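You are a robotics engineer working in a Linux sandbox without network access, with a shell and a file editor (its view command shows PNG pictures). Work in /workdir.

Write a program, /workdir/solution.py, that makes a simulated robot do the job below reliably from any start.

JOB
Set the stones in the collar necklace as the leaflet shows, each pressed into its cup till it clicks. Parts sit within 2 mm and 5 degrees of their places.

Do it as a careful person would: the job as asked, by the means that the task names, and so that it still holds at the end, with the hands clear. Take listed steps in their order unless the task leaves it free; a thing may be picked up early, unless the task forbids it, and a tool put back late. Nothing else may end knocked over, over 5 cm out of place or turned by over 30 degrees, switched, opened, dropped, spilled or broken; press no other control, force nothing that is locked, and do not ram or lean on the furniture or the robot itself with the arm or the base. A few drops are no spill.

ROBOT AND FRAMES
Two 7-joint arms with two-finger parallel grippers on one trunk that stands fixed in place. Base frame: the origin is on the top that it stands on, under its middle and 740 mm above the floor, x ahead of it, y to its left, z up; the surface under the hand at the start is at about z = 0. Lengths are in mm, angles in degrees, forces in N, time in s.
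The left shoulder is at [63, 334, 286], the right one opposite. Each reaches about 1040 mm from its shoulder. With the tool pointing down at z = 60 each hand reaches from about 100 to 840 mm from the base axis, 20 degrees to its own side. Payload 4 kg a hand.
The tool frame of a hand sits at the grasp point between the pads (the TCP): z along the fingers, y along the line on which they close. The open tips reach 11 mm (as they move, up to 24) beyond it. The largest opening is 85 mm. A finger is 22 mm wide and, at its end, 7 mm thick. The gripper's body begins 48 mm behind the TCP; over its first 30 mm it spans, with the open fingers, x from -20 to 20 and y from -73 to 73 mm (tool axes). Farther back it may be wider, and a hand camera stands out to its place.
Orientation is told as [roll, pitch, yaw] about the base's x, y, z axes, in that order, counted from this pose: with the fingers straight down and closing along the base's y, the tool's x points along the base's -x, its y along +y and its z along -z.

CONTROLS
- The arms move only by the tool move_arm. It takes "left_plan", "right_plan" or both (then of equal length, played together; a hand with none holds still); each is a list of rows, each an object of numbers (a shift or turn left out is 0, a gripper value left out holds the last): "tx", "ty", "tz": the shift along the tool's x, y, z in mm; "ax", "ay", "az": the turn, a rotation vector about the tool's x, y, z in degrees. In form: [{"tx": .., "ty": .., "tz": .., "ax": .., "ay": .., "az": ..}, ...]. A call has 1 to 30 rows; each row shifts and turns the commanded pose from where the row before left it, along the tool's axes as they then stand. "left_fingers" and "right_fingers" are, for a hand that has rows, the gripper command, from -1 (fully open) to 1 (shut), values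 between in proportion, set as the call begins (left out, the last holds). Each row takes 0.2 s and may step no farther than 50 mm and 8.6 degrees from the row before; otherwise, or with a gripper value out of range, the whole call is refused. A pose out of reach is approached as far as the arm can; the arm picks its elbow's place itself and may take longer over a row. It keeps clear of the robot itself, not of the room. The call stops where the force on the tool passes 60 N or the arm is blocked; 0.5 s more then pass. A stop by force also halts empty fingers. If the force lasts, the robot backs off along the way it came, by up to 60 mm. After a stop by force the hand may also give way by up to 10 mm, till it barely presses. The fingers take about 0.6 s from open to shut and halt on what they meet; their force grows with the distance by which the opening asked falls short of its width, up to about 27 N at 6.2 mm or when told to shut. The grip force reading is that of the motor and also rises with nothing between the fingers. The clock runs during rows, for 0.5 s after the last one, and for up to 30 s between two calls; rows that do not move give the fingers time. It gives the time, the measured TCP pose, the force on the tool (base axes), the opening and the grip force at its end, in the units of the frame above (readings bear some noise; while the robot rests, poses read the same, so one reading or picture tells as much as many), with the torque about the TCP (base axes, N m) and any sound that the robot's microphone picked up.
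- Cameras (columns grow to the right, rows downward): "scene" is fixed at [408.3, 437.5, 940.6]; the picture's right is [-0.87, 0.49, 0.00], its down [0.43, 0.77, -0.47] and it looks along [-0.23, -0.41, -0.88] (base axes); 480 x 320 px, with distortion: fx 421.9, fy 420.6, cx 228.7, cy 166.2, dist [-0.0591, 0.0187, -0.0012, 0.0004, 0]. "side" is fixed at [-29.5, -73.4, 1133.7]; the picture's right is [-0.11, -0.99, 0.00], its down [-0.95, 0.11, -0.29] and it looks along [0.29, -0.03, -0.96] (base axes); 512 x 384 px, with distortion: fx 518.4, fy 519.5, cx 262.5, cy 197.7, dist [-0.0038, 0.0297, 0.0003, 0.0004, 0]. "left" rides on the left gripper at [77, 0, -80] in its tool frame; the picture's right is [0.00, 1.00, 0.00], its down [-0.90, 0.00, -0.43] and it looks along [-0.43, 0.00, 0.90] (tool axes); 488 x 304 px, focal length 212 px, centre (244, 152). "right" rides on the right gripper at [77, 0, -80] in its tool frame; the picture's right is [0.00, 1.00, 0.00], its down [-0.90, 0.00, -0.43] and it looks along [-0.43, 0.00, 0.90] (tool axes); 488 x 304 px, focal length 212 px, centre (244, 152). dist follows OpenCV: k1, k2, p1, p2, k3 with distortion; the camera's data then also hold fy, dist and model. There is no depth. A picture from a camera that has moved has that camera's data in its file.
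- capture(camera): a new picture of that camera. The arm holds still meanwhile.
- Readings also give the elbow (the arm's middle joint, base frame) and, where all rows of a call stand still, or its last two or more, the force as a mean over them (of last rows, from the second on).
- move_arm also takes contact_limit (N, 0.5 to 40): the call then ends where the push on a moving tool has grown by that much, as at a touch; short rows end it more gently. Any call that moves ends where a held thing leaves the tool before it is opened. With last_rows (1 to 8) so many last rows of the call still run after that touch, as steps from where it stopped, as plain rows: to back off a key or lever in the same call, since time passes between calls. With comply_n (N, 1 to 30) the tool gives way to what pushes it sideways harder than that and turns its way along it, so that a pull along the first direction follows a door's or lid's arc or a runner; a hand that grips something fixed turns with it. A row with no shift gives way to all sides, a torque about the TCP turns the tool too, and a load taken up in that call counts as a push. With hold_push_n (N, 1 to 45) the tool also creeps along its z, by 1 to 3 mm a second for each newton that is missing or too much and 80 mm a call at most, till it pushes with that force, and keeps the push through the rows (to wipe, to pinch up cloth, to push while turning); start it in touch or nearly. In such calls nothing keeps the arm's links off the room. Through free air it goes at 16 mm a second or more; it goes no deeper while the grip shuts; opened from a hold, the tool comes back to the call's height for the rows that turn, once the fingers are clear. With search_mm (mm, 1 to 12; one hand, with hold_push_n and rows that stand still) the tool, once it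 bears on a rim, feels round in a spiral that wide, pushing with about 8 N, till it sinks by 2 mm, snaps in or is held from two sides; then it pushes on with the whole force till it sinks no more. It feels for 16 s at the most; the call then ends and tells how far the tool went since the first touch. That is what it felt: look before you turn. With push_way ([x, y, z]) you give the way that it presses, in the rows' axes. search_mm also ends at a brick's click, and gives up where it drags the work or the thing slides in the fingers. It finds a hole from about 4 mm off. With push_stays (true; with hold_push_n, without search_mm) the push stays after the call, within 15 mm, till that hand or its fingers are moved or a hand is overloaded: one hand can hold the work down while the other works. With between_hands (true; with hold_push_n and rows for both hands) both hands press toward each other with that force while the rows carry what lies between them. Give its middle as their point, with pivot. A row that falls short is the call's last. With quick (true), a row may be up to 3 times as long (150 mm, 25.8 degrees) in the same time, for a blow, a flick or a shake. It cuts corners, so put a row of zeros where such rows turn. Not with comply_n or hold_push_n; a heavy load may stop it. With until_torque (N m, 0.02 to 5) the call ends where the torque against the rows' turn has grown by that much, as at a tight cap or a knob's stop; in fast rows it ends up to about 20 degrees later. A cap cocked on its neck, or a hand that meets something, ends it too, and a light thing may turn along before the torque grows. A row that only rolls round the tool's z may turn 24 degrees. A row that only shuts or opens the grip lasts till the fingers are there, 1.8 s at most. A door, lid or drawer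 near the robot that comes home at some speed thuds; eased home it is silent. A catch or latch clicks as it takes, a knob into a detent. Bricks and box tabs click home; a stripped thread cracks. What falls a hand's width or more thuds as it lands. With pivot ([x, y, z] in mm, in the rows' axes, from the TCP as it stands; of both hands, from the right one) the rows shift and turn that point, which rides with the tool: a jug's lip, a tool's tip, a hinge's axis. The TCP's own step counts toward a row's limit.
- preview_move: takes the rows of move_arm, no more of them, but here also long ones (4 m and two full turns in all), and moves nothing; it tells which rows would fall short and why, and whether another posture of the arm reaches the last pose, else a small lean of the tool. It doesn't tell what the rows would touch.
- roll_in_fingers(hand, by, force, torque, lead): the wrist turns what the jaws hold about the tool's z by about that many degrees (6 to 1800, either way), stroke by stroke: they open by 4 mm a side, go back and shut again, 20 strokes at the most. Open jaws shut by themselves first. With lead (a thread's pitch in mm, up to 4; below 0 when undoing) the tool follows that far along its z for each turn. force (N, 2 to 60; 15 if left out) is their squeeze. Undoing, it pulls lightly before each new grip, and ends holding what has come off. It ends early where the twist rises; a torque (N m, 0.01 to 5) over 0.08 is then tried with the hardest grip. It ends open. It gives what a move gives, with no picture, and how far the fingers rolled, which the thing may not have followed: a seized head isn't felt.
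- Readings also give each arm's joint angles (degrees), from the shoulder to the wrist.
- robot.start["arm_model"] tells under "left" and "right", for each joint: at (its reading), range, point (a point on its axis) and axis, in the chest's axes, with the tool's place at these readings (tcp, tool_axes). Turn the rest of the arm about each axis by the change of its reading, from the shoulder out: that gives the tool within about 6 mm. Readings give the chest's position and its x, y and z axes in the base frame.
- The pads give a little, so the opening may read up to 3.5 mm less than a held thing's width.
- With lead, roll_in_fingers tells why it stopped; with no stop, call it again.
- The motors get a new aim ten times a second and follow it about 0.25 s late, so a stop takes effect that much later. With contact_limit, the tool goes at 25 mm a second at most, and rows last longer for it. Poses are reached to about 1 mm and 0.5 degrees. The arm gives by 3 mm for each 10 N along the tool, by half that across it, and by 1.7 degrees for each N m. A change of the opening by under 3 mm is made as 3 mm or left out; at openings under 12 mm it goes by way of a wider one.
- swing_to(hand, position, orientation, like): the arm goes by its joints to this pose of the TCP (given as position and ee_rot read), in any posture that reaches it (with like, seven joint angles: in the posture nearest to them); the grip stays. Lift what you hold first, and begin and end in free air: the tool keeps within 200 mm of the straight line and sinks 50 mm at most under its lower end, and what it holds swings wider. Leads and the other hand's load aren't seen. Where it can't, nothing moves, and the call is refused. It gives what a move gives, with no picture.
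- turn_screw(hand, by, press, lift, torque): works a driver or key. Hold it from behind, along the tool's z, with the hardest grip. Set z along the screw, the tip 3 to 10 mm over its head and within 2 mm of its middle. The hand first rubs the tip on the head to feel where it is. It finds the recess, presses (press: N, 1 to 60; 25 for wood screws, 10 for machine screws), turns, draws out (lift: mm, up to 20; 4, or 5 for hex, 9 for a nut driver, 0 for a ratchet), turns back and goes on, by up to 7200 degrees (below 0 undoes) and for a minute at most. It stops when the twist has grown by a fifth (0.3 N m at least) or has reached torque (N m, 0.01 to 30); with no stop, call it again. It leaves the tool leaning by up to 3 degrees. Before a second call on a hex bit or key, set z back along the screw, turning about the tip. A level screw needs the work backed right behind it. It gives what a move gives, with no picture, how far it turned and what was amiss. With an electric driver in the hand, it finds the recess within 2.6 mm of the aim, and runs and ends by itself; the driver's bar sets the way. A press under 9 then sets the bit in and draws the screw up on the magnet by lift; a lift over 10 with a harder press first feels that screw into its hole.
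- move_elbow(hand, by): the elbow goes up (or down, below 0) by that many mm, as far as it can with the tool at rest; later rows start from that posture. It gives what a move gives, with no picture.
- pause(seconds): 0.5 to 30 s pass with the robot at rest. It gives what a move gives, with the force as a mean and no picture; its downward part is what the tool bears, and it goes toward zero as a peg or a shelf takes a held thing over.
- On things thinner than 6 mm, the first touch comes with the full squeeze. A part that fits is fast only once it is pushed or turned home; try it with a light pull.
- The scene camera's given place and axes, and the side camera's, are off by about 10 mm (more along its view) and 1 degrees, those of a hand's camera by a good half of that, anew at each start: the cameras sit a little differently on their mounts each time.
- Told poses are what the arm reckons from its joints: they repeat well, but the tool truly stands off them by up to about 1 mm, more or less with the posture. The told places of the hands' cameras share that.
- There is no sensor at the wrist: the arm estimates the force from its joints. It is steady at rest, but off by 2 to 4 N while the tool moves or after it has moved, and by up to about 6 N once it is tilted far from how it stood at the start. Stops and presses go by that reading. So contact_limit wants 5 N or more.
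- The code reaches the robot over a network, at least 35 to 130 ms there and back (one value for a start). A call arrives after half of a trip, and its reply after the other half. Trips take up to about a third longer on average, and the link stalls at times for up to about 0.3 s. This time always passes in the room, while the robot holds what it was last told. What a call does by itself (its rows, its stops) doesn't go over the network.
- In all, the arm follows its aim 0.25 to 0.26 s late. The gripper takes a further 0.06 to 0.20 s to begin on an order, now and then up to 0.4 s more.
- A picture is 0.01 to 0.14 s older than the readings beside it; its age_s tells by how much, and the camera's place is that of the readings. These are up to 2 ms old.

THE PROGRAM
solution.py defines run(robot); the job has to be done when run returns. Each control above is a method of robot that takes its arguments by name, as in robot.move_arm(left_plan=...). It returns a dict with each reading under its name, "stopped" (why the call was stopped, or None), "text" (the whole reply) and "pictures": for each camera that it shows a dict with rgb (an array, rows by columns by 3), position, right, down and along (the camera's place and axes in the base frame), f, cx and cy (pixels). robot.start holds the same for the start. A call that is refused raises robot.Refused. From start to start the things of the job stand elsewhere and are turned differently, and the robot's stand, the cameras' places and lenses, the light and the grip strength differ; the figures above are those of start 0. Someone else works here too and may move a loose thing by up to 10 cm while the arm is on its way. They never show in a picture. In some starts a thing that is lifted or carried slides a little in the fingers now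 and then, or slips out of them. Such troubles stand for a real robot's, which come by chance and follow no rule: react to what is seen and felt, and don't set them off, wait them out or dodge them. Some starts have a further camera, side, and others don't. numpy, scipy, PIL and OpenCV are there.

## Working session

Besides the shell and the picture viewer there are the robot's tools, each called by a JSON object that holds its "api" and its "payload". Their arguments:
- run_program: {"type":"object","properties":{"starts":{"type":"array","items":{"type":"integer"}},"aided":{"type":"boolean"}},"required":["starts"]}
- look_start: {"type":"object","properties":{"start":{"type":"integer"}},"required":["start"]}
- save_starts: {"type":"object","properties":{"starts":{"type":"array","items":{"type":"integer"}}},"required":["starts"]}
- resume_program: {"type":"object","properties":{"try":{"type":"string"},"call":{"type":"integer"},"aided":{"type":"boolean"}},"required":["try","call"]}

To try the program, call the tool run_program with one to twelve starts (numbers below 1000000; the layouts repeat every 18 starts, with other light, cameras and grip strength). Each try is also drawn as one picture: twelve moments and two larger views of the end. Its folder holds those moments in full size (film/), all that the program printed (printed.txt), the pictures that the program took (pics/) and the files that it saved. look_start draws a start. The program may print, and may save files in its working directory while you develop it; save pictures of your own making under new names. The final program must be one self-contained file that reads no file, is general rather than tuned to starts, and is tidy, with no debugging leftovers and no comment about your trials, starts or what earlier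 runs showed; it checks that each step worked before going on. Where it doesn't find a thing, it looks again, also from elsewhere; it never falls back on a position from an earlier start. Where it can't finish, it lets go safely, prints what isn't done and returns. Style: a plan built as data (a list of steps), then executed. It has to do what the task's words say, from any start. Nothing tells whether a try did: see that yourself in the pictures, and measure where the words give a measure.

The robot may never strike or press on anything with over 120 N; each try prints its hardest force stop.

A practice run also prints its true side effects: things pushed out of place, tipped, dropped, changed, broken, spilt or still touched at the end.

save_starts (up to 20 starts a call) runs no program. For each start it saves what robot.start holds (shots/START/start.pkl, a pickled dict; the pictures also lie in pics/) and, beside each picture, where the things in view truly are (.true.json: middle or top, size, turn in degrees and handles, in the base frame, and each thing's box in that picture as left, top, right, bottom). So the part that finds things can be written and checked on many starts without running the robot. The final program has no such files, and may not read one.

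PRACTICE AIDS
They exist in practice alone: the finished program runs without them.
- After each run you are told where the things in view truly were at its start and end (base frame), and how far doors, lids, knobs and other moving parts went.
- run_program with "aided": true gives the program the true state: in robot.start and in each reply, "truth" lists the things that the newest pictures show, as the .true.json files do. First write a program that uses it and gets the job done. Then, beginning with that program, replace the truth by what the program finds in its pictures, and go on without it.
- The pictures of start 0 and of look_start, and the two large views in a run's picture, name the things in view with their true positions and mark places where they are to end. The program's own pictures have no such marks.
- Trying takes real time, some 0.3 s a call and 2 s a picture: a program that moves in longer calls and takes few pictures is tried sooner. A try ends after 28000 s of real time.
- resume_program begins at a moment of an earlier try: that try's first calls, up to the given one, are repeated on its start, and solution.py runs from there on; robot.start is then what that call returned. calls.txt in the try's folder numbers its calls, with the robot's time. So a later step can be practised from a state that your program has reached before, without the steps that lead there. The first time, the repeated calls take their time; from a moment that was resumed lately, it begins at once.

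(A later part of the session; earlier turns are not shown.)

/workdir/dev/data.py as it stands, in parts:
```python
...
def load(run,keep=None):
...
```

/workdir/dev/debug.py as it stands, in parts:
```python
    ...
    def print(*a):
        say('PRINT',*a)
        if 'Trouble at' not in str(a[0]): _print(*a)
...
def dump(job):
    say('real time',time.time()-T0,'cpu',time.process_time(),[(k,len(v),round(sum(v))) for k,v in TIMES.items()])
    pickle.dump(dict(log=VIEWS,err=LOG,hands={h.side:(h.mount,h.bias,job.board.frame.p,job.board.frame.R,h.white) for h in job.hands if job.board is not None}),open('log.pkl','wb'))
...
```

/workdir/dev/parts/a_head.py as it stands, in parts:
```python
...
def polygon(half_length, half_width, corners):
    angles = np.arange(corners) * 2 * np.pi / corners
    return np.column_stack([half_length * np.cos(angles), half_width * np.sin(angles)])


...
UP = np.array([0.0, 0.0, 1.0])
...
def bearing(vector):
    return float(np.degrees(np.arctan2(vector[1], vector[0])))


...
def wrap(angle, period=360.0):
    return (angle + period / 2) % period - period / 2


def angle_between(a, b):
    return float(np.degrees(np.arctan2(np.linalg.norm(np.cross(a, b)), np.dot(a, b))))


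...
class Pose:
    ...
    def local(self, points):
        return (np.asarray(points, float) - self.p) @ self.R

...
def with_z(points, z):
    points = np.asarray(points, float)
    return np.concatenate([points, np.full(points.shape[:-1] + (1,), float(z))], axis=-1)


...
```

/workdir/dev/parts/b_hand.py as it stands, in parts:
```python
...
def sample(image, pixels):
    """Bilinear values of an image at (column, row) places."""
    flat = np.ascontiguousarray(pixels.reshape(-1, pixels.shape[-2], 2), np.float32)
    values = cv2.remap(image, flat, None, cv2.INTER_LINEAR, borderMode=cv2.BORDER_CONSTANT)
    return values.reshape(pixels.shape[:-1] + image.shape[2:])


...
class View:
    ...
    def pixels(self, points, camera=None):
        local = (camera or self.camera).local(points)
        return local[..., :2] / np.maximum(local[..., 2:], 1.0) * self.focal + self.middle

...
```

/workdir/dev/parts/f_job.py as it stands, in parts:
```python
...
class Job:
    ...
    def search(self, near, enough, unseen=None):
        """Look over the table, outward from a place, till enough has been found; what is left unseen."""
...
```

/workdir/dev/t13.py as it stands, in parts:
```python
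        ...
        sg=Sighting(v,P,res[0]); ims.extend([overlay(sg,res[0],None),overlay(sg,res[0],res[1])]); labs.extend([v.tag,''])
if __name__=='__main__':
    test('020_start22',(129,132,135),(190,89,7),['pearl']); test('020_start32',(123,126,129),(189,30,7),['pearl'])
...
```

```bash
cd /workdir; grep -n -A22 "CUP round" runs/024_start67/dbg.txt | cut -c1-220 | head -90
```

```text
74:#217 CUP round
75-#217 switch to left
76-#225   fit round 1 (round [147.2 -290.7 5.20] 0.00 -90.11 0.05) T:roun [147.0, -291.0, 6.0] y-22.0 t0
77-#225   plan set ((l 5.10 -10 277) (l 5.60 -10 247) (l 5.80 -20 247) (l 6.10 -20 277) (l 6.20 -10 307) (l 7.10 -20 307)) 6
78-#226    preview (row 20, 21 (row 20: the arm would meet the robot's body; short by 47.0 mm and 0.0 degrees; another posture of the arm reaches the last pose))
79-#230   fit round 2 (round [147.5 -290.8 5.20] 0.00 -0.33 0.08) T:roun [147.0, -291.0, 6.0] y-22.0 t0
80-#230   plan set ((l 4.20 -10 247) (l 4.30 -10 277) (l 4.50 -20 247) (l 5.30 -20 277) (l 5.40 -10 307) (l 6.40 -20 307)) 6
81-#233    made up [-0.40 -1.26 4.22] [-0.40 0.04 -1.38]
82-#234    made up [-0.40 0.04 -1.38] [0.10 0.14 0.42]
83-#236   took [-0.60 -0.04 -0.02] gap 17.60 17.39 held [4.13 0.00 27.9] pitch -10.00 -10.00 (87.80 64.00 26.60 55.90 -34.30 72.30 -45.60)
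84-#239   hover cup [0.90 0.68 0.00] true ([3.52 0.23 22.1] 3) [3.65 0.00 21.8]
85-#241    made up [-0.66 -1.37 2.20] [0.64 0.73 -0.80]
86-#242    made up [0.64 0.73 -0.80] [0.04 -0.47 0.70]
87-#242   above [-0.44 -0.16 5.30]
88-#243   seat (0 0 0) [0.18 0.21 -0.40] [-3.40 0.90 11.0]
89-#248   top [0.33 0.83 -0.10] [-2.70 1.80 10.9] 0.00
90-#249    press [-2.35 1.21 -7.58] [0.49 0.31 -0.30] [-0.60 1.40 14.7] False
91-#250    press [-4.58 3.14 -13.4] [0.09 0.41 -1.50] [1.50 -0.60 20.1] True
92:#251 CUP round
93-#254   fit round 1 (round [233.5 -429.0 15.2] 0.00 2.45 0.02) T:roun [233.0, -429.0, 16.0] y-31.0 t0
94-#254   plan set ((l 5.20 20 185) (l 5.50 20 155) (r 6.00 -20 137) (r 6.00 -20 227) (r 6.10 -10 167) (r 6.10 -20 167)) 10
95-#257   fit round 2 (round [233.3 -428.5 15.2] 0.00 3.22 0.03) T:roun [233.0, -429.0, 16.0] y-31.0 t0
96-#257   plan set ((l 4.60 20 185) (l 5.40 20 155) (r 6.00 -20 138) (r 6.10 -20 228) (r 6.10 -10 168) (r 6.10 -20 168)) 10
97-#260    made up [-0.64 -0.50 2.17] [0.26 0.30 -0.83]
98-#262   took [0.24 -0.20 1.53] gap 17.30 17.39 held [-8.75 0.00 27.6] pitch 20.00 20.00 (83.30 66.30 15.80 47.80 -16.20 47.70 1.10)
99-#265   hover cup [0.88 0.38 0.00] true ([-6.06 0.51 22.8] 1) [-7.46 0.00 23.3]
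100-#266   above [0.28 0.32 5.40]
101-#267   seat (0 0 0) [0.21 0.11 -0.20] [-0.40 3.40 8.00]
102-#272   top [0.62 -0.25 -0.20] [-1.90 1.30 7.80] 0.00
103-#273    press [-1.40 3.10 -10.0] [0.31 0.04 -0.40] [-1.40 1.90 12.8] False
104-#274    press [-3.98 7.84 -20.3] [-0.19 0.64 -1.50] [0.50 -1.80 24.3] True
105:#275 CUP round
106-#278   fit None 1 (round [179.6 -321.6 6.80] 180.00 41.21 0.05) T:roun [179.0, -322.0, 6.0] y-140.0 t180
107-#281   fit None 2 (round [179.7 -321.6 6.80] 180.00 11.62 0.04) T:roun [179.0, -322.0, 6.0] y-140.0 t180
108-#281   plan turn ((l 5.60 60 105) (l 6.60 -20 255) (l 6.80 55 105) (l 7.10 -20 285) (r 7.10 -30 173) (r 7.90 -25 173)) 17
109-#284   fit round 3 (round [179.5 -321.5 6.80] 180.00 -79.06 0.05) T:roun [179.0, -322.0, 6.0] y-140.0 t180
110-#284   plan turn ((l 4.60 60 104) (l 5.80 55 104) (l 6.80 -20 255) (l 7.10 -20 285) (r 7.10 -30 173) (r 7.90 -25 173)) 18
111-#288   took [0.37 -0.51 1.96] gap 16.70 17.39 held [-0.34 -0.00 21.2] pitch 60.00 -30.00 (34.60 90.30 -63.70 53.40 8.30 61.70 98.60)
112-#291   put [-0.12 0.07 0.88] [-1.30 0.00 3.20] (58.90 47.00 -12.30 103.90 38.50 57.80 21.80)
113-#296   fit round 1 (round [323.2 60.3 18.7] 90.00 149.74 0.42) T:roun [323.0, 60.0, 19.0] y-31.0 t90
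114-#299   fit round 2 (round [322.8 59.7 18.7] 90.00 147.57 0.51) T:roun [323.0, 60.0, 19.0] y-31.0 t90
115-#299   plan turn ((l 4.10 -35 282) (r 4.20 -20 182) (l 4.30 -20 282) (r 4.30 -15 182) (l 4.60 -30 282) (l 4.60 -25 282)) 18
116-#302   fit round 3 (round [322.1 58.7 18.7] 90.00 147.55 0.49) T:roun [323.0, 60.0, 19.0] y-31.0 t90
117-#302   plan turn ((l 3.30 -35 282) (l 3.60 -20 282) (l 3.80 -30 282) (l 3.90 -25 282) (r 4.20 -20 182) (r 4.30 -15 182)) 18
118-#306   took [-0.73 0.46 0.51] gap 16.70 17.39 held [-2.99 0.00 24.6] pitch -35.00 27.00 (13.40 43.40 -5.20 119.70 -51.40 39.30 -28.70)
119-#309   put [-0.29 0.24 -0.09] [0.90 -0.40 2.70] (79.40 46.40 34.20 113.10 7.20 23.70 -91.40)
120-#314   fit round 1 (round [421.5 57.9 15.2] 0.00 -134.92 0.04) T:roun [421.0, 58.0, 16.0] y15.0 t0
121-#314   plan set ((l 2.40 0 277) (l 2.70 0 247) (l 2.70 0 307) (l 3.00 0 127) (l 3.00 0 157) (l 3.00 0 97)) 20
122-#317   fit round 2 (round [421.7 57.7 15.2] 0.00 -14.92 0.05) T:roun [421.0, 58.0, 16.0] y15.0 t0
123-#317   plan set ((l 1.80 0 277) (l 2.60 0 307) (l 2.70 0 247) (l 3.00 0 157) (l 3.00 0 127) (l 3.00 0 97)) 20
124-#321   took [-0.20 0.71 -0.38] gap 16.70 17.39 held [0.00 0.00 26.6] pitch 0.00 0.00 (48.70 41.50 17.90 105.00 -19.80 36.90 -79.10)
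125-#324   hover cup [0.84 0.56 0.00] true ([-0.07 0.21 20.3] 0) [-0.52 0.00 20.2]
126-#325   above [0.04 0.53 5.30]
127-#326   seat (0 0 0) [0.32 0.39 0.20] [0.10 1.20 8.90]
```

```bash
cd /workdir; cat > dev/t21.py <<'E'
import pickle,glob,re,numpy as np
w=lambda a,p=30:(a+p/2)%p-p/2
rows=[];fin=[]
for d in sorted(glob.glob('/workdir/runs/02[0-4]_start*')):
    try: L=pickle.load(open(d+'/log.pkl','rb'))['log']
    except: continue
    byt={v['tag']:v for v in L}
    fit=None
    for l in open(d+'/dbg.txt'):
        m=re.search(r'fit \w+ (\d) \((\w+) \[.*?\] ([-\d.]+) ([-\d.]+) ([-\d.]+)\) T:(\w+) .* y([-\d.]+) t(\d+)',l)
        if m: fit=m.groups()
        m=re.search(r'took .* gap ([\d.]+) ([\d.]+) .* pitch ([-\d.]+)',l)
        if m: took=m.groups()
        if 'hover cup' in l and fit[1]=='round':
            v=byt[int(l.split()[0][1:])]; p,R=v['told']
            T=[t for t in v['truth'] if 'round' in t['name']]
            if not T: continue
            t=min(T,key=lambda t:np.linalg.norm(np.array(t['centre'])-(p+R@[0,0,20])))
            cy=np.degrees(np.arctan2(R[1,1],R[0,1]))
            rows.append((w(float(fit[3])-float(fit[6])),w(t['yaw']-cy-15),float(took[0]),float(took[2]),d[-11:]))
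    last={}
    for v in L:
        for t in v['truth'] or []:
            if 'round' in t['name'] and t['centre'][2]==30: last[tuple(np.round(np.array(t['centre'][:2])/25))]=t['yaw']
    fin+=[w(y) for y in last.values()]
rows.sort(key=lambda r:abs(r[1]))
for r in rows[::6][:18]+rows[-32:]: print('vis %5.1f hand %5.1f gap %.1f pitch %3.0f %s'%r)
print(np.histogram(np.abs([r[0] for r in rows]),np.arange(0,17,1))[0])
print(np.histogram(np.abs([r[1] for r in rows]),np.arange(0,17,1))[0])
print(np.histogram(np.abs(fin),np.arange(0,17,1))[0])
E
python dev/t21.py
```

```text
vis   0.2 hand   0.0 gap 16.8 pitch -20 021_start38
vis   2.0 hand  -0.1 gap 16.9 pitch  20 023_start43
vis   1.9 hand   0.2 gap 17.1 pitch  20 020_start29
vis   1.3 hand   0.4 gap 16.8 pitch  20 023_start39
vis   1.1 hand   0.5 gap 16.9 pitch  20 021_start28
vis  -0.9 hand   0.6 gap 16.8 pitch  20 024_start69
vis  -0.3 hand   0.7 gap 16.7 pitch  20 024_start59
vis   1.8 hand  -0.9 gap 17.2 pitch  20 020_start28
vis  -1.0 hand   0.9 gap 17.1 pitch  20 020_start30
vis   1.6 hand  -1.0 gap 17.2 pitch -20 023_start52
vis  -0.7 hand   1.2 gap 16.8 pitch -10 021_start42
vis   1.4 hand  -1.2 gap 16.8 pitch  20 020_start22
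vis  -1.0 hand   1.3 gap 17.3 pitch -20 024_start64
vis   1.9 hand  -1.7 gap 17.3 pitch  20 020_start25
vis   2.5 hand  -1.9 gap 17.3 pitch   0 020_start25
vis  -2.1 hand   2.0 gap 17.2 pitch   0 024_start56
vis  -1.7 hand   2.1 gap 17.3 pitch  20 023_start51
vis  -3.7 hand   2.5 gap 17.1 pitch -10 020_start23
vis  -3.7 hand   2.9 gap 17.3 pitch -20 021_start44
vis  -4.0 hand   3.0 gap 17.3 pitch -10 024_start59
vis  -4.1 hand   3.0 gap 17.2 pitch   0 021_start26
vis   2.9 hand  -3.0 gap 17.2 pitch   0 024_start68
vis   4.2 hand  -3.1 gap 17.3 pitch  20 024_start67
vis  -4.0 hand   3.2 gap 17.1 pitch   0 020_start29
vis   3.1 hand  -3.3 gap 17.1 pitch   0 024_start66
vis   4.1 hand  -3.4 gap 17.3 pitch -10 021_start33
vis  -4.0 hand   3.4 gap 17.3 pitch   0 023_start47
vis  -4.3 hand   3.5 gap 17.3 pitch -20 024_start64
vis   3.6 hand  -3.6 gap 17.3 pitch -10 024_start58
vis   3.7 hand  -3.6 gap 17.1 pitch -10 021_start40
vis  -3.8 hand   3.7 gap 17.3 pitch   0 021_start44
vis   4.7 hand  -3.8 gap 17.3 pitch  20 021_start44
vis   4.7 hand  -3.8 gap 17.3 pitch  20 021_start44
vis  -5.5 hand   4.1 gap 17.2 pitch -20 020_start28
vis  -6.4 hand  -4.2 gap 17.2 pitch   0 021_start42
vis  -4.9 hand   4.5 gap 17.3 pitch -10 023_start41
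vis   6.1 hand  -4.7 gap 17.3 pitch   0 023_start43
vis   4.9 hand  -4.8 gap 17.3 pitch -10 023_start47
vis  -5.9 hand   5.2 gap 17.2 pitch -20 021_start28
vis   5.7 hand  -5.2 gap 17.3 pitch -10 024_start58
vis  -5.8 hand   5.3 gap 17.2 pitch   0 021_start36
vis  -7.0 hand   5.5 gap 17.2 pitch   0 024_start54
vis   5.8 hand  -5.7 gap 17.2 pitch   0 020_start32
vis  -7.1 hand   6.3 gap 17.2 pitch   0 023_start39
vis   6.9 hand  -6.9 gap 17.2 pitch -20 023_start45
vis  -6.2 hand   6.9 gap 17.2 pitch -20 023_start49
vis   6.6 hand  -7.2 gap 17.3 pitch -10 020_start33
vis   9.2 hand  -8.6 gap 17.5 pitch   0 021_start50
vis  -8.3 hand   8.8 gap 17.6 pitch -10 024_start67
vis -10.1 hand  10.0 gap 17.7 pitch -10 020_start29
[29 39 30 23 11  7  5  2  1  1  1  0  0  0  0  0]
[52 38 30 12  5  5  3  1  2  0  1  0  0  0  0  0]
[30 52 34 12  8  4  4  1  0  2  0  0  0  0  0  0]
```

```bash
cd /workdir/dev; cat show.py | head -40; cat > t22.py <<'E'
# collect close views of flat loose round stones with truth
from data import *
out=[]
for d in sorted(glob.glob('/workdir/runs/02[0-4]_start*')):
    run=d.split('/')[-1]
    tags={}
    for l in open(d+'/dbg.txt'):
        m=re.search(r'#(\d+)\s+fit \w+ (\d) \(round \[(.*?)\] ([-\d.]+) ([-\d.]+) ([-\d.]+)\) T:roun .* y([-\d.]+) t(\d+)',l)
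        if m and float(m[4])==0 and m[8]=='0': tags[int(m[1])]=(int(m[2]),np.array(m[3].split(),float),float(m[5]),float(m[7]))
    for v in load(run,lambda e:e['tag'] in tags):
        n,mid,yaw,true=tags[v.tag]
        out.append(dict(run=run,tag=v.tag,n=n,mid=mid,yaw=yaw,true=true))
print(len(out)); pickle.dump(out,open('rounds.pkl','wb'))
tiles=[]
import random; random.seed(1)
for o in random.sample(out,32):
    v=load(o['run'],lambda e:e['tag']==o['tag'])[0]
    c=v.pixels(o['mid']+[0,0,3]); x,y=np.round(c).astype(int)
    t=cv2.copyMakeBorder(v.rgb,30,30,30,30,0)[y+10:y+50,x+10:x+50]
    tiles.append(cv2.resize(t,None,fx=5,fy=5,interpolation=cv2.INTER_CUBIC))
im=np.vstack([np.hstack(tiles[i*8:i*8+8]) for i in range(4)])
cv2.imwrite('/workdir/dev/o.png',im[...,::-1])
E
python t22.py
```

```text
import sys,cv2,numpy as np
def grid(ims,cols,scale=1,labels=None,interp=cv2.INTER_CUBIC):
    ims=[cv2.resize(i,None,fx=scale,fy=scale,interpolation=interp) for i in ims]
    H=max(i.shape[0] for i in ims);W=max(i.shape[1] for i in ims)
    rows=(len(ims)+cols-1)//cols
    m=np.zeros((rows*H,cols*W,3),np.uint8)
    for k,i in enumerate(ims):
        i=i.copy()
        if labels: cv2.putText(i,str(labels[k]),(3,14),0,0.45,(255,255,0),1)
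        m[k//cols*H:k//cols*H+i.shape[0],k%cols*W:k%cols*W+i.shape[1]]=i
    return m
def save(name,m): cv2.imwrite(name,np.ascontiguousarray(m[...,::-1]))Traceback (most recent call last):
  File "/workdir/dev/t22.py", line 7, in <module>
    for l in open(d+'/dbg.txt'):
             ~~~~^^^^^^^^^^^^^^
FileNotFoundError: [Errno 2] No such file or directory: '/workdir/runs/022_start48/dbg.txt'
```

View /workdir/dev/o.png

```text
The path /workdir/dev/o.png does not exist. Please provide a valid path.
```

```bash
cd /workdir/dev; sed -i "s/02\[0-4\]_start/02[0134]_start/" t22.py; python t22.py
```

```text
291
```

View /workdir/dev/o.png

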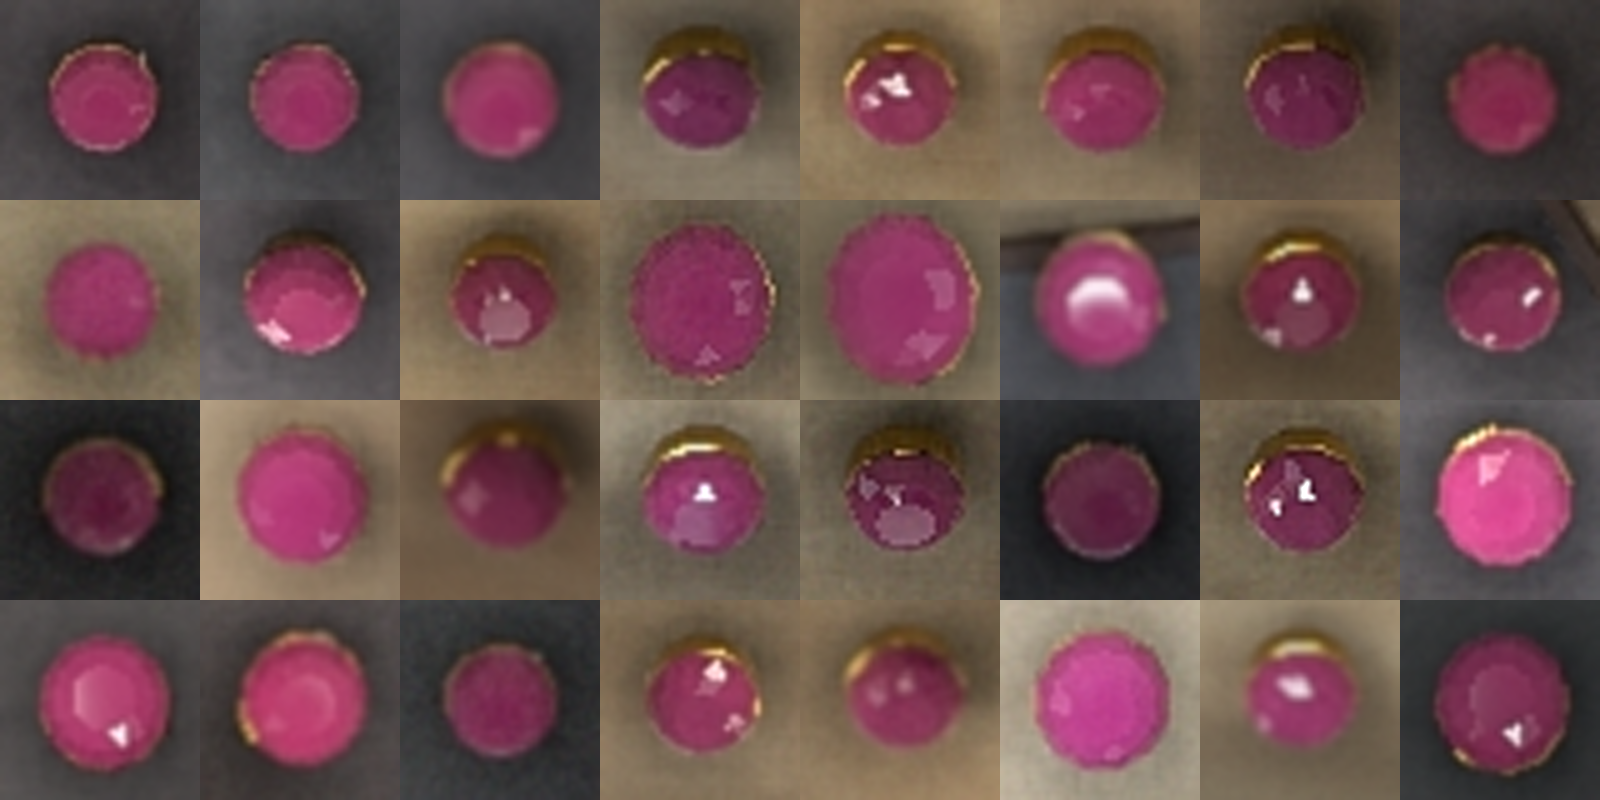

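```bash
cd /workdir/dev; cat > t23.py <<'E'
from data import *
import os
if not os.path.exists('rounds_v.pkl'):
    R=pickle.load(open('rounds.pkl','rb')); out=[]
    for run in sorted({o['run'] for o in R}):
        os_={o['tag']:o for o in R if o['run']==run}
        for v in load(run,lambda e:e['tag'] in os_):
            o=os_[v.tag]; c=np.round(v.pixels(o['mid'])).astype(int)
            pad=cv2.copyMakeBorder(v.rgb,40,40,40,40,cv2.BORDER_REPLICATE)[c[1]:c[1]+80,c[0]:c[0]+80]
            o.update(rgb=pad.copy(),white=v.hand.white,cam=(v.camera.p,v.camera.R),f=v.focal,c=v.middle-c+40); out.append(o)
    pickle.dump(out,open('rounds_v.pkl','wb'))
R=pickle.load(open('rounds_v.pkl','rb'))
def pix(o,P):
    l=Pose(*o['cam']).local(P); return l[...,:2]/l[...,2:]*o['f']+o['c']
def cub(im,px): return cv2.remap(im,np.ascontiguousarray(px,np.float32),None,cv2.INTER_LANCZOS4)
def harm(o,z=7.3,mode='grad',w=(0.9,-1.32,0.42),r0=8.4,sig=0.9,log=False):
    col=(o['rgb']/o['white']).astype(np.float32)
    if log: col=np.log(col+10)
    s=col@np.float32(w)
    D=polygon(1,1,120); ang=np.arange(120)*2*np.pi/120
    rs=np.arange(5,12.01,0.1); c=o['mid'][:2].copy(); zz=o['mid'][2]-5.2+z
    prof=cub(s,pix(o,with_z(c+D[:,None]*rs[:,None],zz)))
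    g=-np.gradient(prof,axis=1)
    r=np.full(120,r0)
    for it in range(4):
        wt=np.maximum(g,0)**2*np.exp(-((rs-r[:,None])/sig)**2/2)
        e=(wt*rs).sum(1)/(wt.sum(1)+1e-9)
        F=np.fft.rfft(e); F[5:]=0; r=np.fft.irfft(F)
    d=np.clip(e-r,-0.35,0.35)
    return (d*np.exp(12j*ang)).mean()*2
def report(fn,name):
    H=np.array([fn(o) for o in R]); true=np.array([o['true'] for o in R])
    err=wrap(np.degrees(np.angle(H))/12-true,30)
    sl=np.array([angle_between(o['cam'][0]-o['mid'],UP) for o in R])
    pair=[wrap(np.degrees(np.angle(H[i]+H[i-1]))/12-true[i],30) for i in range(1,len(R)) if R[i]['n']>1 and R[i]['run']==R[i-1]['run'] and true[i]==true[i-1]]
    print(name,'amp %.3f'%np.median(abs(H)),'rms %.2f'%np.sqrt((err**2).mean()),'by slant',[round(float(np.sqrt((err[(sl>=a)&(sl<b)]**2).mean())),2) for a,b in((0,12),(12,24),(24,32),(32,60))],'pair rms %.2f'%np.sqrt(np.mean(np.square(pair))),np.histogram(np.abs(pair),np.arange(0,12))[0])
    return H,err
if __name__=='__main__':
    e=wrap(np.array([o['yaw']-o['true'] for o in R]),30); print('old',np.sqrt((e**2).mean()))
    for z in (6.6,7.3,7.9):
        report(lambda o:harm(o,z),f'z{z}')
    report(lambda o:harm(o,log=True,w=(1,-1.5,0.5)),'log')
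    report(lambda o:harm(o,w=(1,-1,0)),'r-g')
    report(lambda o:harm(o,w=(0,-1,1)),'b-g')
    report(lambda o:harm(o,w=(0,-1,0)),'-g')
    report(lambda o:harm(o,w=(0,-1,1),log=True),'b-g log')
E
python t23.py
```

```text
old 3.5332628534758888
z6.6 amp 0.044 rms 3.46 by slant [0.73, 1.48, 4.8, 6.29] pair rms 1.37 [106  29   7   2   2   0   0   0   0   1   0]
z7.3 amp 0.047 rms 2.65 by slant [0.73, 1.54, 4.0, 4.51] pair rms 1.13 [111  25   9   1   0   0   0   1   0   0   0]
z7.9 amp 0.046 rms 2.67 by slant [0.72, 1.6, 4.23, 4.42] pair rms 0.94 [111  31   3   1   1   0   0   0   0   0   0]
log amp 0.045 rms 3.81 by slant [2.56, 4.16, 6.05, 4.21] pair rms 2.57 [64 47 11  8  8  4  1  1  0  2  1]
r-g amp 0.046 rms 2.81 by slant [0.74, 1.48, 3.61, 5.14] pair rms 1.23 [106  33   5   1   1   0   0   0   1   0   0]
b-g amp 0.049 rms 3.50 by slant [0.99, 2.87, 5.71, 5.44] pair rms 1.42 [91 38 10  5  1  2  0  0  0  0  0]
-g amp 0.060 rms 6.14 by slant [7.15, 6.0, 5.24, 3.67] pair rms 5.39 [46 31 15 11  3  3  6  7  6  2  4]
b-g log amp 0.045 rms 5.05 by slant [2.61, 5.3, 5.88, 7.85] pair rms 2.89 [62 41 13 10  5  5  4  5  1  0  0]
```

```bash
cd /workdir/dev; cat > t24.py <<'E'
from t23 import *
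def edge(o,z=7.9,w=(0.9,-1.32,0.42),r0=8.4,sig=0.9,clip=0.35,interp=cv2.INTER_LANCZOS4,nl=5,blur=0):
    col=(o['rgb']/o['white']).astype(np.float32)
    if blur: col=cv2.GaussianBlur(col,(0,0),blur)
    s=col@np.float32(w)
    D=polygon(1,1,120); ang=np.arange(120)*2*np.pi/120
    rs=np.arange(5,12.01,0.1); c=o['mid'][:2].copy(); zz=o['mid'][2]-5.2+z
    prof=cv2.remap(s,np.ascontiguousarray(pix(o,with_z(c+D[:,None]*rs[:,None],zz)),np.float32),None,interp)
    g=-np.gradient(prof,axis=1)
    r=np.full(120,r0)
    for it in range(4):
        wt=np.maximum(g,0)**2*np.exp(-((rs-r[:,None])/sig)**2/2)
        e=(wt*rs).sum(1)/(wt.sum(1)+1e-9)
        F=np.fft.rfft(e); F[nl:]=0; r=np.fft.irfft(F)
    return np.clip(e-r,-clip,clip)*np.exp(12j*ang)*2,np.degrees(ang)
sl=np.array([angle_between(o['cam'][0]-o['mid'],UP) for o in R]); true=np.array([o['true'] for o in R]); n=np.array([o['n'] for o in R])
if __name__=='__main__':
    print('slant n=1',np.histogram(sl[n==1],np.arange(0,60,5))[0],'n>1',np.histogram(sl[n>1],np.arange(0,60,5))[0])
    for a,b in((0,12),(12,24),(24,32),(32,60)):
        acc=[[] for _ in range(6)]
        for o,s,t in zip(R,sl,true):
            if not a<=s<b: continue
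            h,ang=edge(o); rel=abs(wrap(ang-bearing(o['cam'][0]-o['mid'])))
            for k in range(6): acc[k].append((h[(rel>=30*k)&(rel<30*k+30)]).mean()*np.exp(-12j*np.radians(t)))
        print(a,b,len(acc[0]),['%.3f/%.3f'%(np.mean(x).real,np.std(np.imag(x))) for x in acc])
    def pairs(H,name):
        p=np.array([wrap(np.degrees(np.angle(H[i]+H[i-1]))/12-true[i],30) for i in range(1,len(R)) if R[i]['n']>1 and R[i]['run']==R[i-1]['run'] and true[i]==true[i-1]])
        print(name,'%.2f'%np.sqrt((p**2).mean()),np.histogram(abs(p),np.arange(0,8,.5))[0])
    for kw in [{},dict(clip=0.15),dict(clip=0.2),dict(sig=0.6),dict(sig=1.3),dict(interp=cv2.INTER_LINEAR),dict(interp=cv2.INTER_CUBIC),dict(nl=8),dict(blur=0.6),dict(blur=0.6,interp=cv2.INTER_LINEAR),dict(blur=0.6,interp=cv2.INTER_LINEAR,nl=8),dict(z=7.5)]:
        H=np.array([edge(o,**kw)[0].mean() for o in R]); 
        pairs(H*np.exp(-(sl/30)**2),kw)
E
python t24.py
```

```text
slant n=1 [52 75 17  0  0  0  0  0  0  0  0] n>1 [ 0  0 20 28  0 25 25 23 24  2  0]
0 12 145 ['0.056/0.022', '0.064/0.022', '0.063/0.022', '0.064/0.022', '0.072/0.020', '0.071/0.023']
12 24 47 ['0.033/0.030', '0.031/0.026', '0.041/0.038', '0.043/0.027', '0.053/0.028', '0.039/0.022']
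24 32 37 ['0.024/0.027', '0.026/0.026', '0.033/0.038', '0.030/0.034', '0.009/0.028', '-0.006/0.025']
32 60 62 ['0.025/0.036', '0.026/0.034', '0.030/0.030', '0.021/0.026', '0.006/0.031', '-0.007/0.027']
{} 0.80 [80 44 17  2  3  0  0  0  1  0  0  0  0  0  0]
{'clip': 0.15} 0.80 [81 44 16  2  3  0  0  0  1  0  0  0  0  0  0]
{'clip': 0.2} 0.80 [80 45 16  2  3  0  0  0  1  0  0  0  0  0  0]
{'sig': 0.6} 0.94 [71 42 24  6  0  3  0  0  0  0  0  1  0  0  0]
{'sig': 1.3} 0.72 [83 41 17  2  4  0  0  0  0  0  0  0  0  0  0]
{'interp': 1} 0.77 [81 43 17  2  3  0  0  1  0  0  0  0  0  0  0]
{'interp': 2} 0.75 [81 43 17  2  3  1  0  0  0  0  0  0  0  0  0]
{'nl': 8} 0.82 [80 45 16  2  3  0  0  0  0  1  0  0  0  0  0]
{'blur': 0.6} 0.73 [82 42 15  4  4  0  0  0  0  0  0  0  0  0  0]
{'blur': 0.6, 'interp': 1} 0.73 [86 41 12  5  3  0  0  0  0  0  0  0  0  0  0]
{'blur': 0.6, 'interp': 1, 'nl': 8} 0.73 [87 38 13  6  3  0  0  0  0  0  0  0  0  0  0]
{'z': 7.5} 0.73 [81 43 17  3  3  0  0  0  0  0  0  0  0  0  0]
```

```bash
cd /workdir; echo; sed -n 1,12p runs/024_start67/dbg.txt | cut -c1-200; grep -n -B8 -A6 "came down" runs/024_start67/dbg.txt | cut -c1-200; echo ==== 58; grep -n -B12 -A22 "no way to take" runs/024_start58/dbg.txt | cut -c1-200; echo ==== 54;  grep -n -B16 -A3 "didn't snap" runs/024_start54/dbg.txt | cut -c1-200
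```

```text
#0 STEP arm
#2 STEP camera
#19 calibrated left [1.36 -4.53 -0.86 0.52 0.11 -0.40] [0.00 0.00 0.07] [402.5 -117.7 0.00] -179.96 0.36
#19 STEP camera
#19 switch to right
#45 PRINT Trouble at "calibrate the right camera": the cups can't be made out.
#67 PRINT Trouble at "calibrate the right camera": the cups can't be made out.
#92 calibrated right [3.31 -0.47 15.1 0.74 -0.02 -0.24] [0.00 0.00 -0.33] [403.2 -118.7 0.00] 180.00 0.31
#92 STEP stones
#95   searched [320.0 -10.0 10.0] 187 4
#98   searched [336.7 103.3 10.0] 163 6
#101   searched [395.6 194.4 10.0] 143 10
12-#101   searched [395.6 194.4 10.0] 143 10
13-#104   searched [80.0 -110.0 10.0] 119 12
14-#107   searched [360.0 -258.9 10.0] 76 15
15-#107 CUP pearl
16-#110   fit pearl 1 (pearl [195.1 64.1 5.20] 0.00 -150.09 0.06) T:pear [194.0, 64.0, 6.0] y-176.0 t0
17-#110   plan set ((r 4.10 0 273) (r 4.20 0 303) (r 4.60 10 273) (r 4.70 0 123) (r 4.80 0 93) (r 5.10 -10 123)) 20
18-#113   fit pearl 2 (pearl [195.3 64.1 5.20] 0.00 -149.79 0.05) T:pear [194.0, 64.0, 6.0] y-176.0 t0
19-#113   plan set ((r 3.50 0 273) (r 4.10 10 274) (r 4.30 0 303) (r 4.70 0 123) (r 4.80 0 93) (r 5.10 -10 124)) 16
20:#117 PRINT Trouble at "step 2, set pearl": a finger came down on something.
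21-#121   fit pearl 1 (pearl [158.0 121.0 5.20] 0.00 16.43 0.10) T:pear [157.0, 121.0, 6.0] y-129.0 t0
22-#121   plan set ((r 2.70 0 284) (r 2.80 0 254) (r 2.90 0 224) (r 3.00 0 194) (r 3.10 0 164) (r 3.30 0 134)) 19
23-#124   fit pearl 2 (pearl [157.9 121.4 5.20] 0.00 -103.68 0.07) T:pear [157.0, 121.0, 6.0] y-129.0 t0
24-#124   plan set ((r 2.10 0 284) (r 2.80 0 254) (r 2.90 0 224) (r 3.00 0 194) (r 3.10 -10 284) (r 3.10 0 164)) 19
25-#128   took [-0.18 0.12 -0.25] gap 13.70 13.52 held [0.00 0.00 26.7] pitch 0.00 0.00 (39.50 69.40 -72.30 101.50 71.90 69.70 47.10)
26-#131   hover cup [0.35 -0.12 0.00] true ([0.80 0.03 20.3] 0) [-0.18 0.00 20.4]
==== 58
32-#90   above [0.03 -0.49 5.60]
33-#91   seat (0 0 0) [-0.18 0.01 1.10] [-2.80 -0.70 12.0]
34-#92   seat (1.60 0 0) [1.16 -0.20 -0.30] [-3.10 -1.60 7.90]
35-#97   top [0.17 -0.14 -0.60] [-1.70 -1.30 10.0] 0.00
36-#98    press [-0.65 -1.09 -7.27] [-0.18 0.21 -0.90] [-1.80 -0.10 16.2] False
37-#99    press [-2.21 -1.82 -11.7] [-0.48 0.41 -1.80] [-1.60 -0.40 22.6] True
38-#100 CUP pearl
39-#103   fit pearl 1 (pearl [191.2 89.0 6.76] 90.00 -84.08 0.12) T:pear [190.0, 89.0, 7.0] y95.0 t90
40-#106   fit pearl 2 (pearl [191.5 88.7 6.76] 90.00 -84.06 0.11) T:pear [190.0, 89.0, 7.0] y95.0 t90
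41-#106   plan turn () 0
42-#106   plan shift () 0
43-#106   plan rescue () 0
44:#106 PRINT Trouble at "step 2, set pearl": there is no way to take the pearl stone.
45-#110   fit None 1 (pearl [190.8 89.1 6.76] 90.00 -85.88 0.10) T:pear [190.0, 89.0, 7.0] y95.0 t90
46-#113   fit None 2 (pearl [191.1 89.1 6.76] 90.00 -85.04 0.10) T:pear [190.0, 89.0, 7.0] y95.0 t90
47-#113   plan turn ((r 6.10 -20 291) (r 7.00 -15 291) (l 8.90 -20 68) (l 9.50 -15 68)) 4
48-#116   fit pearl 3 (pearl [192.7 89.7 6.76] 90.00 -85.06 0.20) T:pear [190.0, 89.0, 7.0] y95.0 t90
49-#116   plan turn ((r 4.80 -15 291) (r 5.20 -10 292) (r 5.20 -20 291) (r 6.10 -5 292) (r 7.50 0 292) (l 8.20 -15 68)) 10
50-#121   took [0.20 0.17 0.63] gap 13.70 13.52 held [-8.53 0.00 23.5] pitch -15.00 47.00 (49.80 55.10 -53.70 111.50 74.50 59.60 38.60)
51-#124   put [0.39 -0.24 -0.31] [-0.30 1.60 1.10] (11.00 86.90 -75.00 78.40 35.40 60.00 80.90)
52-#129   fit pearl 1 (pearl [279.2 163.0 15.2] 0.00 -121.34 0.08) T:pear [279.0, 163.0, 16.0] y134.0 t0
53-#129   plan set ((r 2.80 0 248) (r 2.90 0 278) (r 2.90 0 218) (r 3.00 0 188) (r 3.10 0 308) (r 3.20 0 158)) 20
54-#132   fit pearl 2 (pearl [279.3 162.5 15.2] 0.00 -121.76 0.06) T:pear [279.0, 163.0, 16.0] y134.0 t0
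55-#132   plan set ((r 2.20 0 247) (r 2.80 0 277) (r 2.80 0 217) (r 3.00 0 187) (r 3.10 0 307) (r 3.10 0 157)) 20
56-#136   took [-0.38 0.08 -0.15] gap 14.10 13.52 held [0.00 -0.00 26.7] pitch 0.00 0.00 (40.00 59.80 -49.70 84.50 49.70 59.40 31.20)
57-#139   hover cup [0.62 0.14 0.00] true ([1.02 0.58 20.7] 0) [-0.31 -0.00 20.5]
58-#141    made up [-0.93 0.77 -0.40] [0.17 -0.63 1.00]
59-#141   above [-0.66 0.00 5.00]
60-#142   seat (0 0 0) [-0.93 -0.23 1.40] [-2.40 -1.60 16.1]
61-#143   seat (1.60 0 0) [1.42 -0.76 -0.30] [-3.50 -2.60 10.2]
62-#148   top [-0.02 -0.38 -0.20] [-2.40 0.40 10.8] 0.00
63-#149    press [-0.54 0.42 -6.00] [-0.46 -0.12 -0.30] [-0.50 -0.40 17.1] False
64-#150    press [-1.13 0.40 -9.12] [-0.66 -0.22 -1.60] [-1.60 -1.20 22.5] True
65-#151 CUP pearl
66-#154   fit pearl 1 (pearl [248.6 273.5 5.20] 0.00 2.73 0.15) T:pear [248.0, 274.0, 6.0] y81.0 t0
==== 54
160-#335   fit oval 3 (oval [237.3 -428.6 15.2] 0.00 -40.74 0.12) T:oval [237.0, -429.0, 16.0] y-131.0 t0
161-#335   plan set ((r 4.90 -20 158) (r 5.80 -10 158) (r 6.20 -20 179) (r 6.30 -10 179) (r 8.50 -20 237) (l 9.20 -20 327)) 6
162-#339   took [-0.18 -0.30 -0.33] gap 14.70 14.76 held [8.75 -0.00 27.6] pitch -20.00 -20.00 (-49.90 35.40 -17.60 132.90 8.10 32.50 -25.20)
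163-#343   hover cup [-0.48 2.84 0.00] true ([7.65 1.23 21.0] 0) [6.47 -0.00 21.7]
164-#345    made up [-0.20 0.64 1.40] [-0.50 -1.06 -1.00]
165-#346    made up [-0.50 -1.06 -1.00] [-0.30 0.74 0.20]
166-#346   above [0.43 -0.67 5.80]
167-#347   seat (0 0 0) [0.95 -0.78 0.10] [2.10 -2.30 13.3]
168-#352   top [-0.27 0.08 0.50] [-0.10 -1.20 13.6] 0.00
169-#353    press [-0.32 -0.84 -5.26] [0.28 -0.07 0.50] [0.50 -1.00 16.1] False
170-#354    press [-0.19 -2.00 -8.49] [0.48 -0.27 0.30] [0.50 -0.60 22.5] False
171-#355    press [0.02 -3.19 -12.1] [0.68 -0.37 0.10] [-1.50 -1.40 32.3] False
172-#356    press [-0.68 -4.41 -14.2] [0.58 -0.37 0.00] [0.70 0.10 36.3] False
173-#357    press [-0.49 -5.30 -17.2] [0.68 -0.57 -0.20] [-1.00 -0.20 43.2] False
174-#358    press [-1.01 -6.10 -19.5] [0.68 -0.57 -0.20] [-0.20 -0.10 48.0] False
175-#362   took [-0.21 -0.02 -0.70] gap 14.70 14.76 held [8.52 -0.00 27.4] pitch -20.00 -20.00 (31.80 48.00 -54.20 123.70 77.10 59.30 30.60)
176:#362 PRINT Trouble at "step 4, set oval": the stone didn't snap in and was taken out.
177-#366   put [0.60 -0.10 0.50] [1.90 0.10 4.10] (35.20 54.50 -52.60 110.70 79.90 60.70 46.50)
178-#374   fit oval 1 (oval [324.4 58.0 15.2] 0.00 -167.89 0.07) T:oval [325.0, 58.0, 16.0] y102.0 t0
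179-#374   plan set ((r 3.70 0 306) (r 4.20 0 147) (l 4.50 0 68) (l 4.50 0 228) (r 4.60 -10 306) (l 4.70 -10 228)) 20
```

```bash
cd /workdir; awk -F'[# ]' '$2>=225 && $2<=330' runs/024_start56/dbg.txt | cut -c1-210
```

```text
#225   fit round 3 (round [106.4 -249.9 5.20] 0.00 -118.96 0.07) T:roun [106.0, -249.0, 6.0] y176.0 t0
#225   plan set ((l 3.80 -10 311) (l 4.90 -20 311) (l 5.50 -20 281) (l 6.20 -20 341)) 4
#229   took [-0.37 -0.19 0.38] gap 17.20 17.39 held [4.13 0.00 27.9] pitch -10.00 -10.00 (102.80 55.60 40.40 85.90 -54.80 54.10 -85.30)
#232   hover cup [0.85 -0.61 0.00] true ([2.49 -0.12 22.0] 1) [3.56 0.00 22.2]
#234    made up [-2.70 8.95 2.69] [0.60 3.75 -1.21]
#235    made up [0.60 3.75 -1.21] [-0.30 -0.15 0.59]
#235   above [-0.11 -0.32 5.41]
#236   seat (0 0 0) [0.03 -0.18 0.01] [-2.20 4.60 11.4]
#241   top [4.78 2.39 -0.00] [-0.20 3.80 9.90] 0.00
#242    press [-0.48 2.28 -6.92] [1.61 -4.87 -0.20] [-0.20 1.40 13.4] False
#243    press [-1.10 5.52 -13.4] [1.61 -4.47 -1.20] [-2.90 -0.70 21.9] True
#244 CUP round
#247   fit round 1 (round [233.3 -429.7 15.2] 0.00 -90.79 0.03) T:roun [233.0, -429.0, 16.0] y-31.0 t0
#247   plan set ((l 5.50 20 181) (l 5.70 20 151) (r 6.00 -10 194) (r 6.10 -10 164) (r 6.10 -20 194) (r 6.10 -20 164)) 11
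#250   fit round 2 (round [233.2 -429.5 15.2] 0.00 -0.33 0.03) T:roun [233.0, -429.0, 16.0] y-31.0 t0
#250   plan set ((l 4.90 20 182) (l 5.60 20 152) (r 6.10 -10 195) (r 6.10 -20 194) (r 6.10 -10 165) (r 6.10 -20 165)) 11
#253    made up [7.38 -0.21 -2.63] [2.48 -0.01 1.47]
#254    made up [2.48 -0.01 1.47] [-0.12 0.39 -0.93]
#256   took [-0.38 -1.19 1.23] gap 17.20 17.39 held [-8.75 -0.00 27.6] pitch 20.00 20.00 (83.50 66.00 19.30 49.70 -25.30 46.60 13.50)
#259   hover cup [0.95 -0.32 0.00] true ([-8.67 0.61 22.7] 1) [-8.14 -0.00 22.7]
#261    made up [-7.96 5.17 4.28] [-3.56 -0.23 -0.92]
#262    made up [-3.56 -0.23 -0.92] [-0.16 -0.63 0.18]
#262   above [0.56 0.33 5.82]
#263   seat (0 0 0) [-0.01 -0.38 -0.18] [-0.50 3.40 14.7]
#268   top [-1.56 -5.52 -0.30] [-0.10 2.90 12.3] 0.00
#269    press [-0.95 1.47 -5.26] [5.12 -2.88 -0.50] [-0.30 -0.10 12.3] False
#270    press [-2.25 3.03 -11.1] [5.12 -2.78 -1.70] [-2.30 0.20 20.3] True
#271 STEP check
#274   check 3 7 0 (True True True True True True True)
#274 CUP oval
#277   fit oval 1 (oval [287.5 -377.7 15.2] 0.00 145.24 0.05) T:oval [287.0, -377.0, 16.0] y-124.0 t0
#277   plan set ((r 4.40 -10 167) (r 4.50 -10 146) (l 5.30 10 207) (l 5.50 20 228) (r 5.50 -20 168) (r 5.50 -20 147)) 15
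#277 switch to right
#284   fit oval 2 (oval [287.6 -377.7 15.2] 0.00 145.58 0.05) T:oval [287.0, -377.0, 16.0] y-124.0 t0
#284   plan set ((r 3.00 -10 168) (r 3.60 -10 147) (r 4.10 -20 168) (r 4.70 -20 147) (l 6.00 10 207) (l 6.10 20 228)) 15
#288   took [0.72 -0.53 0.93] gap 14.80 14.76 held [8.13 0.00 27.2] pitch -10.00 -10.00 (-11.70 29.90 3.70 137.30 -9.00 22.60 -0.30)
#291   hover cup [1.43 -0.97 0.00] true ([5.61 0.29 22.9] 1) [6.39 0.00 22.4]
#292   above [0.25 0.42 5.80]
#293   seat (0 0 0) [-0.09 -0.33 0.00] [-1.40 3.20 9.60]
#298   top [0.43 0.26 -0.00] [-2.50 0.50 11.6] 0.00
#299    press [-0.92 0.12 -5.76] [0.37 0.13 -0.30] [-1.10 -0.20 14.7] False
#300    press [-2.41 0.06 -10.2] [0.47 0.43 -1.30] [-1.10 0.00 24.6] True
#301 CUP oval
#304   fit oval 1 (oval [233.5 -378.0 15.2] 0.00 -55.92 0.05) T:oval [233.0, -377.0, 16.0] y-145.0 t0
#304   plan set ((r 5.30 -20 150) (l 5.30 10 211) (l 5.40 10 190) (r 5.90 -20 130) (l 6.20 20 190) (l 6.60 -10 31)) 7
#304    no way [235.8 -1.04 76.0 35.5 -0.00 0.00 -0.00] [181.0 -15.7 74.0 150.1 0.00 -20.0 0.00]
#304    no way [235.8 -1.04 76.0 35.5 -0.00 0.00 -0.00] [180.7 -15.8 74.0 129.5 0.00 -20.0 -0.00]
#304    no way [235.8 -1.04 76.0 35.5 -0.00 0.00 -0.00] [181.0 -15.3 73.8 207.9 0.00 -20.0 -0.00]
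#304 switch to left
#311   fit oval 2 (oval [233.0 -377.5 15.2] 0.00 -55.72 0.07) T:oval [233.0, -377.0, 16.0] y-145.0 t0
#311   plan set ((l 3.90 10 211) (l 4.50 10 190) (l 5.40 20 190) (r 5.70 -20 150) (l 6.30 -10 31) (r 6.40 -20 130)) 7
#314    made up [15.0 -0.77 -5.63] [9.63 1.13 -1.23]
#315    made up [9.63 1.13 -1.23] [5.43 0.63 -0.13]
#317   took [-5.03 -0.03 -0.27] gap 14.80 14.76 held [-8.13 0.00 27.2] pitch 10.00 10.00 (88.90 68.40 33.70 45.50 -30.60 62.90 -17.30)
#320   hover cup [0.83 -0.80 0.00] true ([-3.49 0.50 22.2] 1) [-3.74 0.00 21.6]
#322    made up [0.49 2.30 0.14] [0.09 -0.40 -0.16]
#322   above [-0.02 0.41 6.16]
#323   seat (0 0 0) [0.17 -0.24 0.96] [-0.10 2.70 11.1]
#324   seat (1.60 0 0) [0.85 0.14 1.16] [-2.80 3.90 11.7]
#325   seat (-1.60 0 0) [-0.62 -0.09 1.06] [1.70 3.60 10.6]
#326   seat (0.80 1.40 0) [0.31 0.55 0.96] [0.10 0.70 8.80]
#327   seat (-0.80 -1.40 0) [-0.83 -0.66 1.06] [-0.40 4.70 12.1]
#328   seat (0.80 -1.40 0) [-0.53 -0.72 1.06] [-0.80 5.70 10.4]
#329   seat (-0.80 1.40 0) [-1.10 0.61 0.86] [1.80 0.50 8.40]
#330   seat (3.20 0 0) [1.78 -0.34 2.06] [-0.30 3.60 12.4]
```

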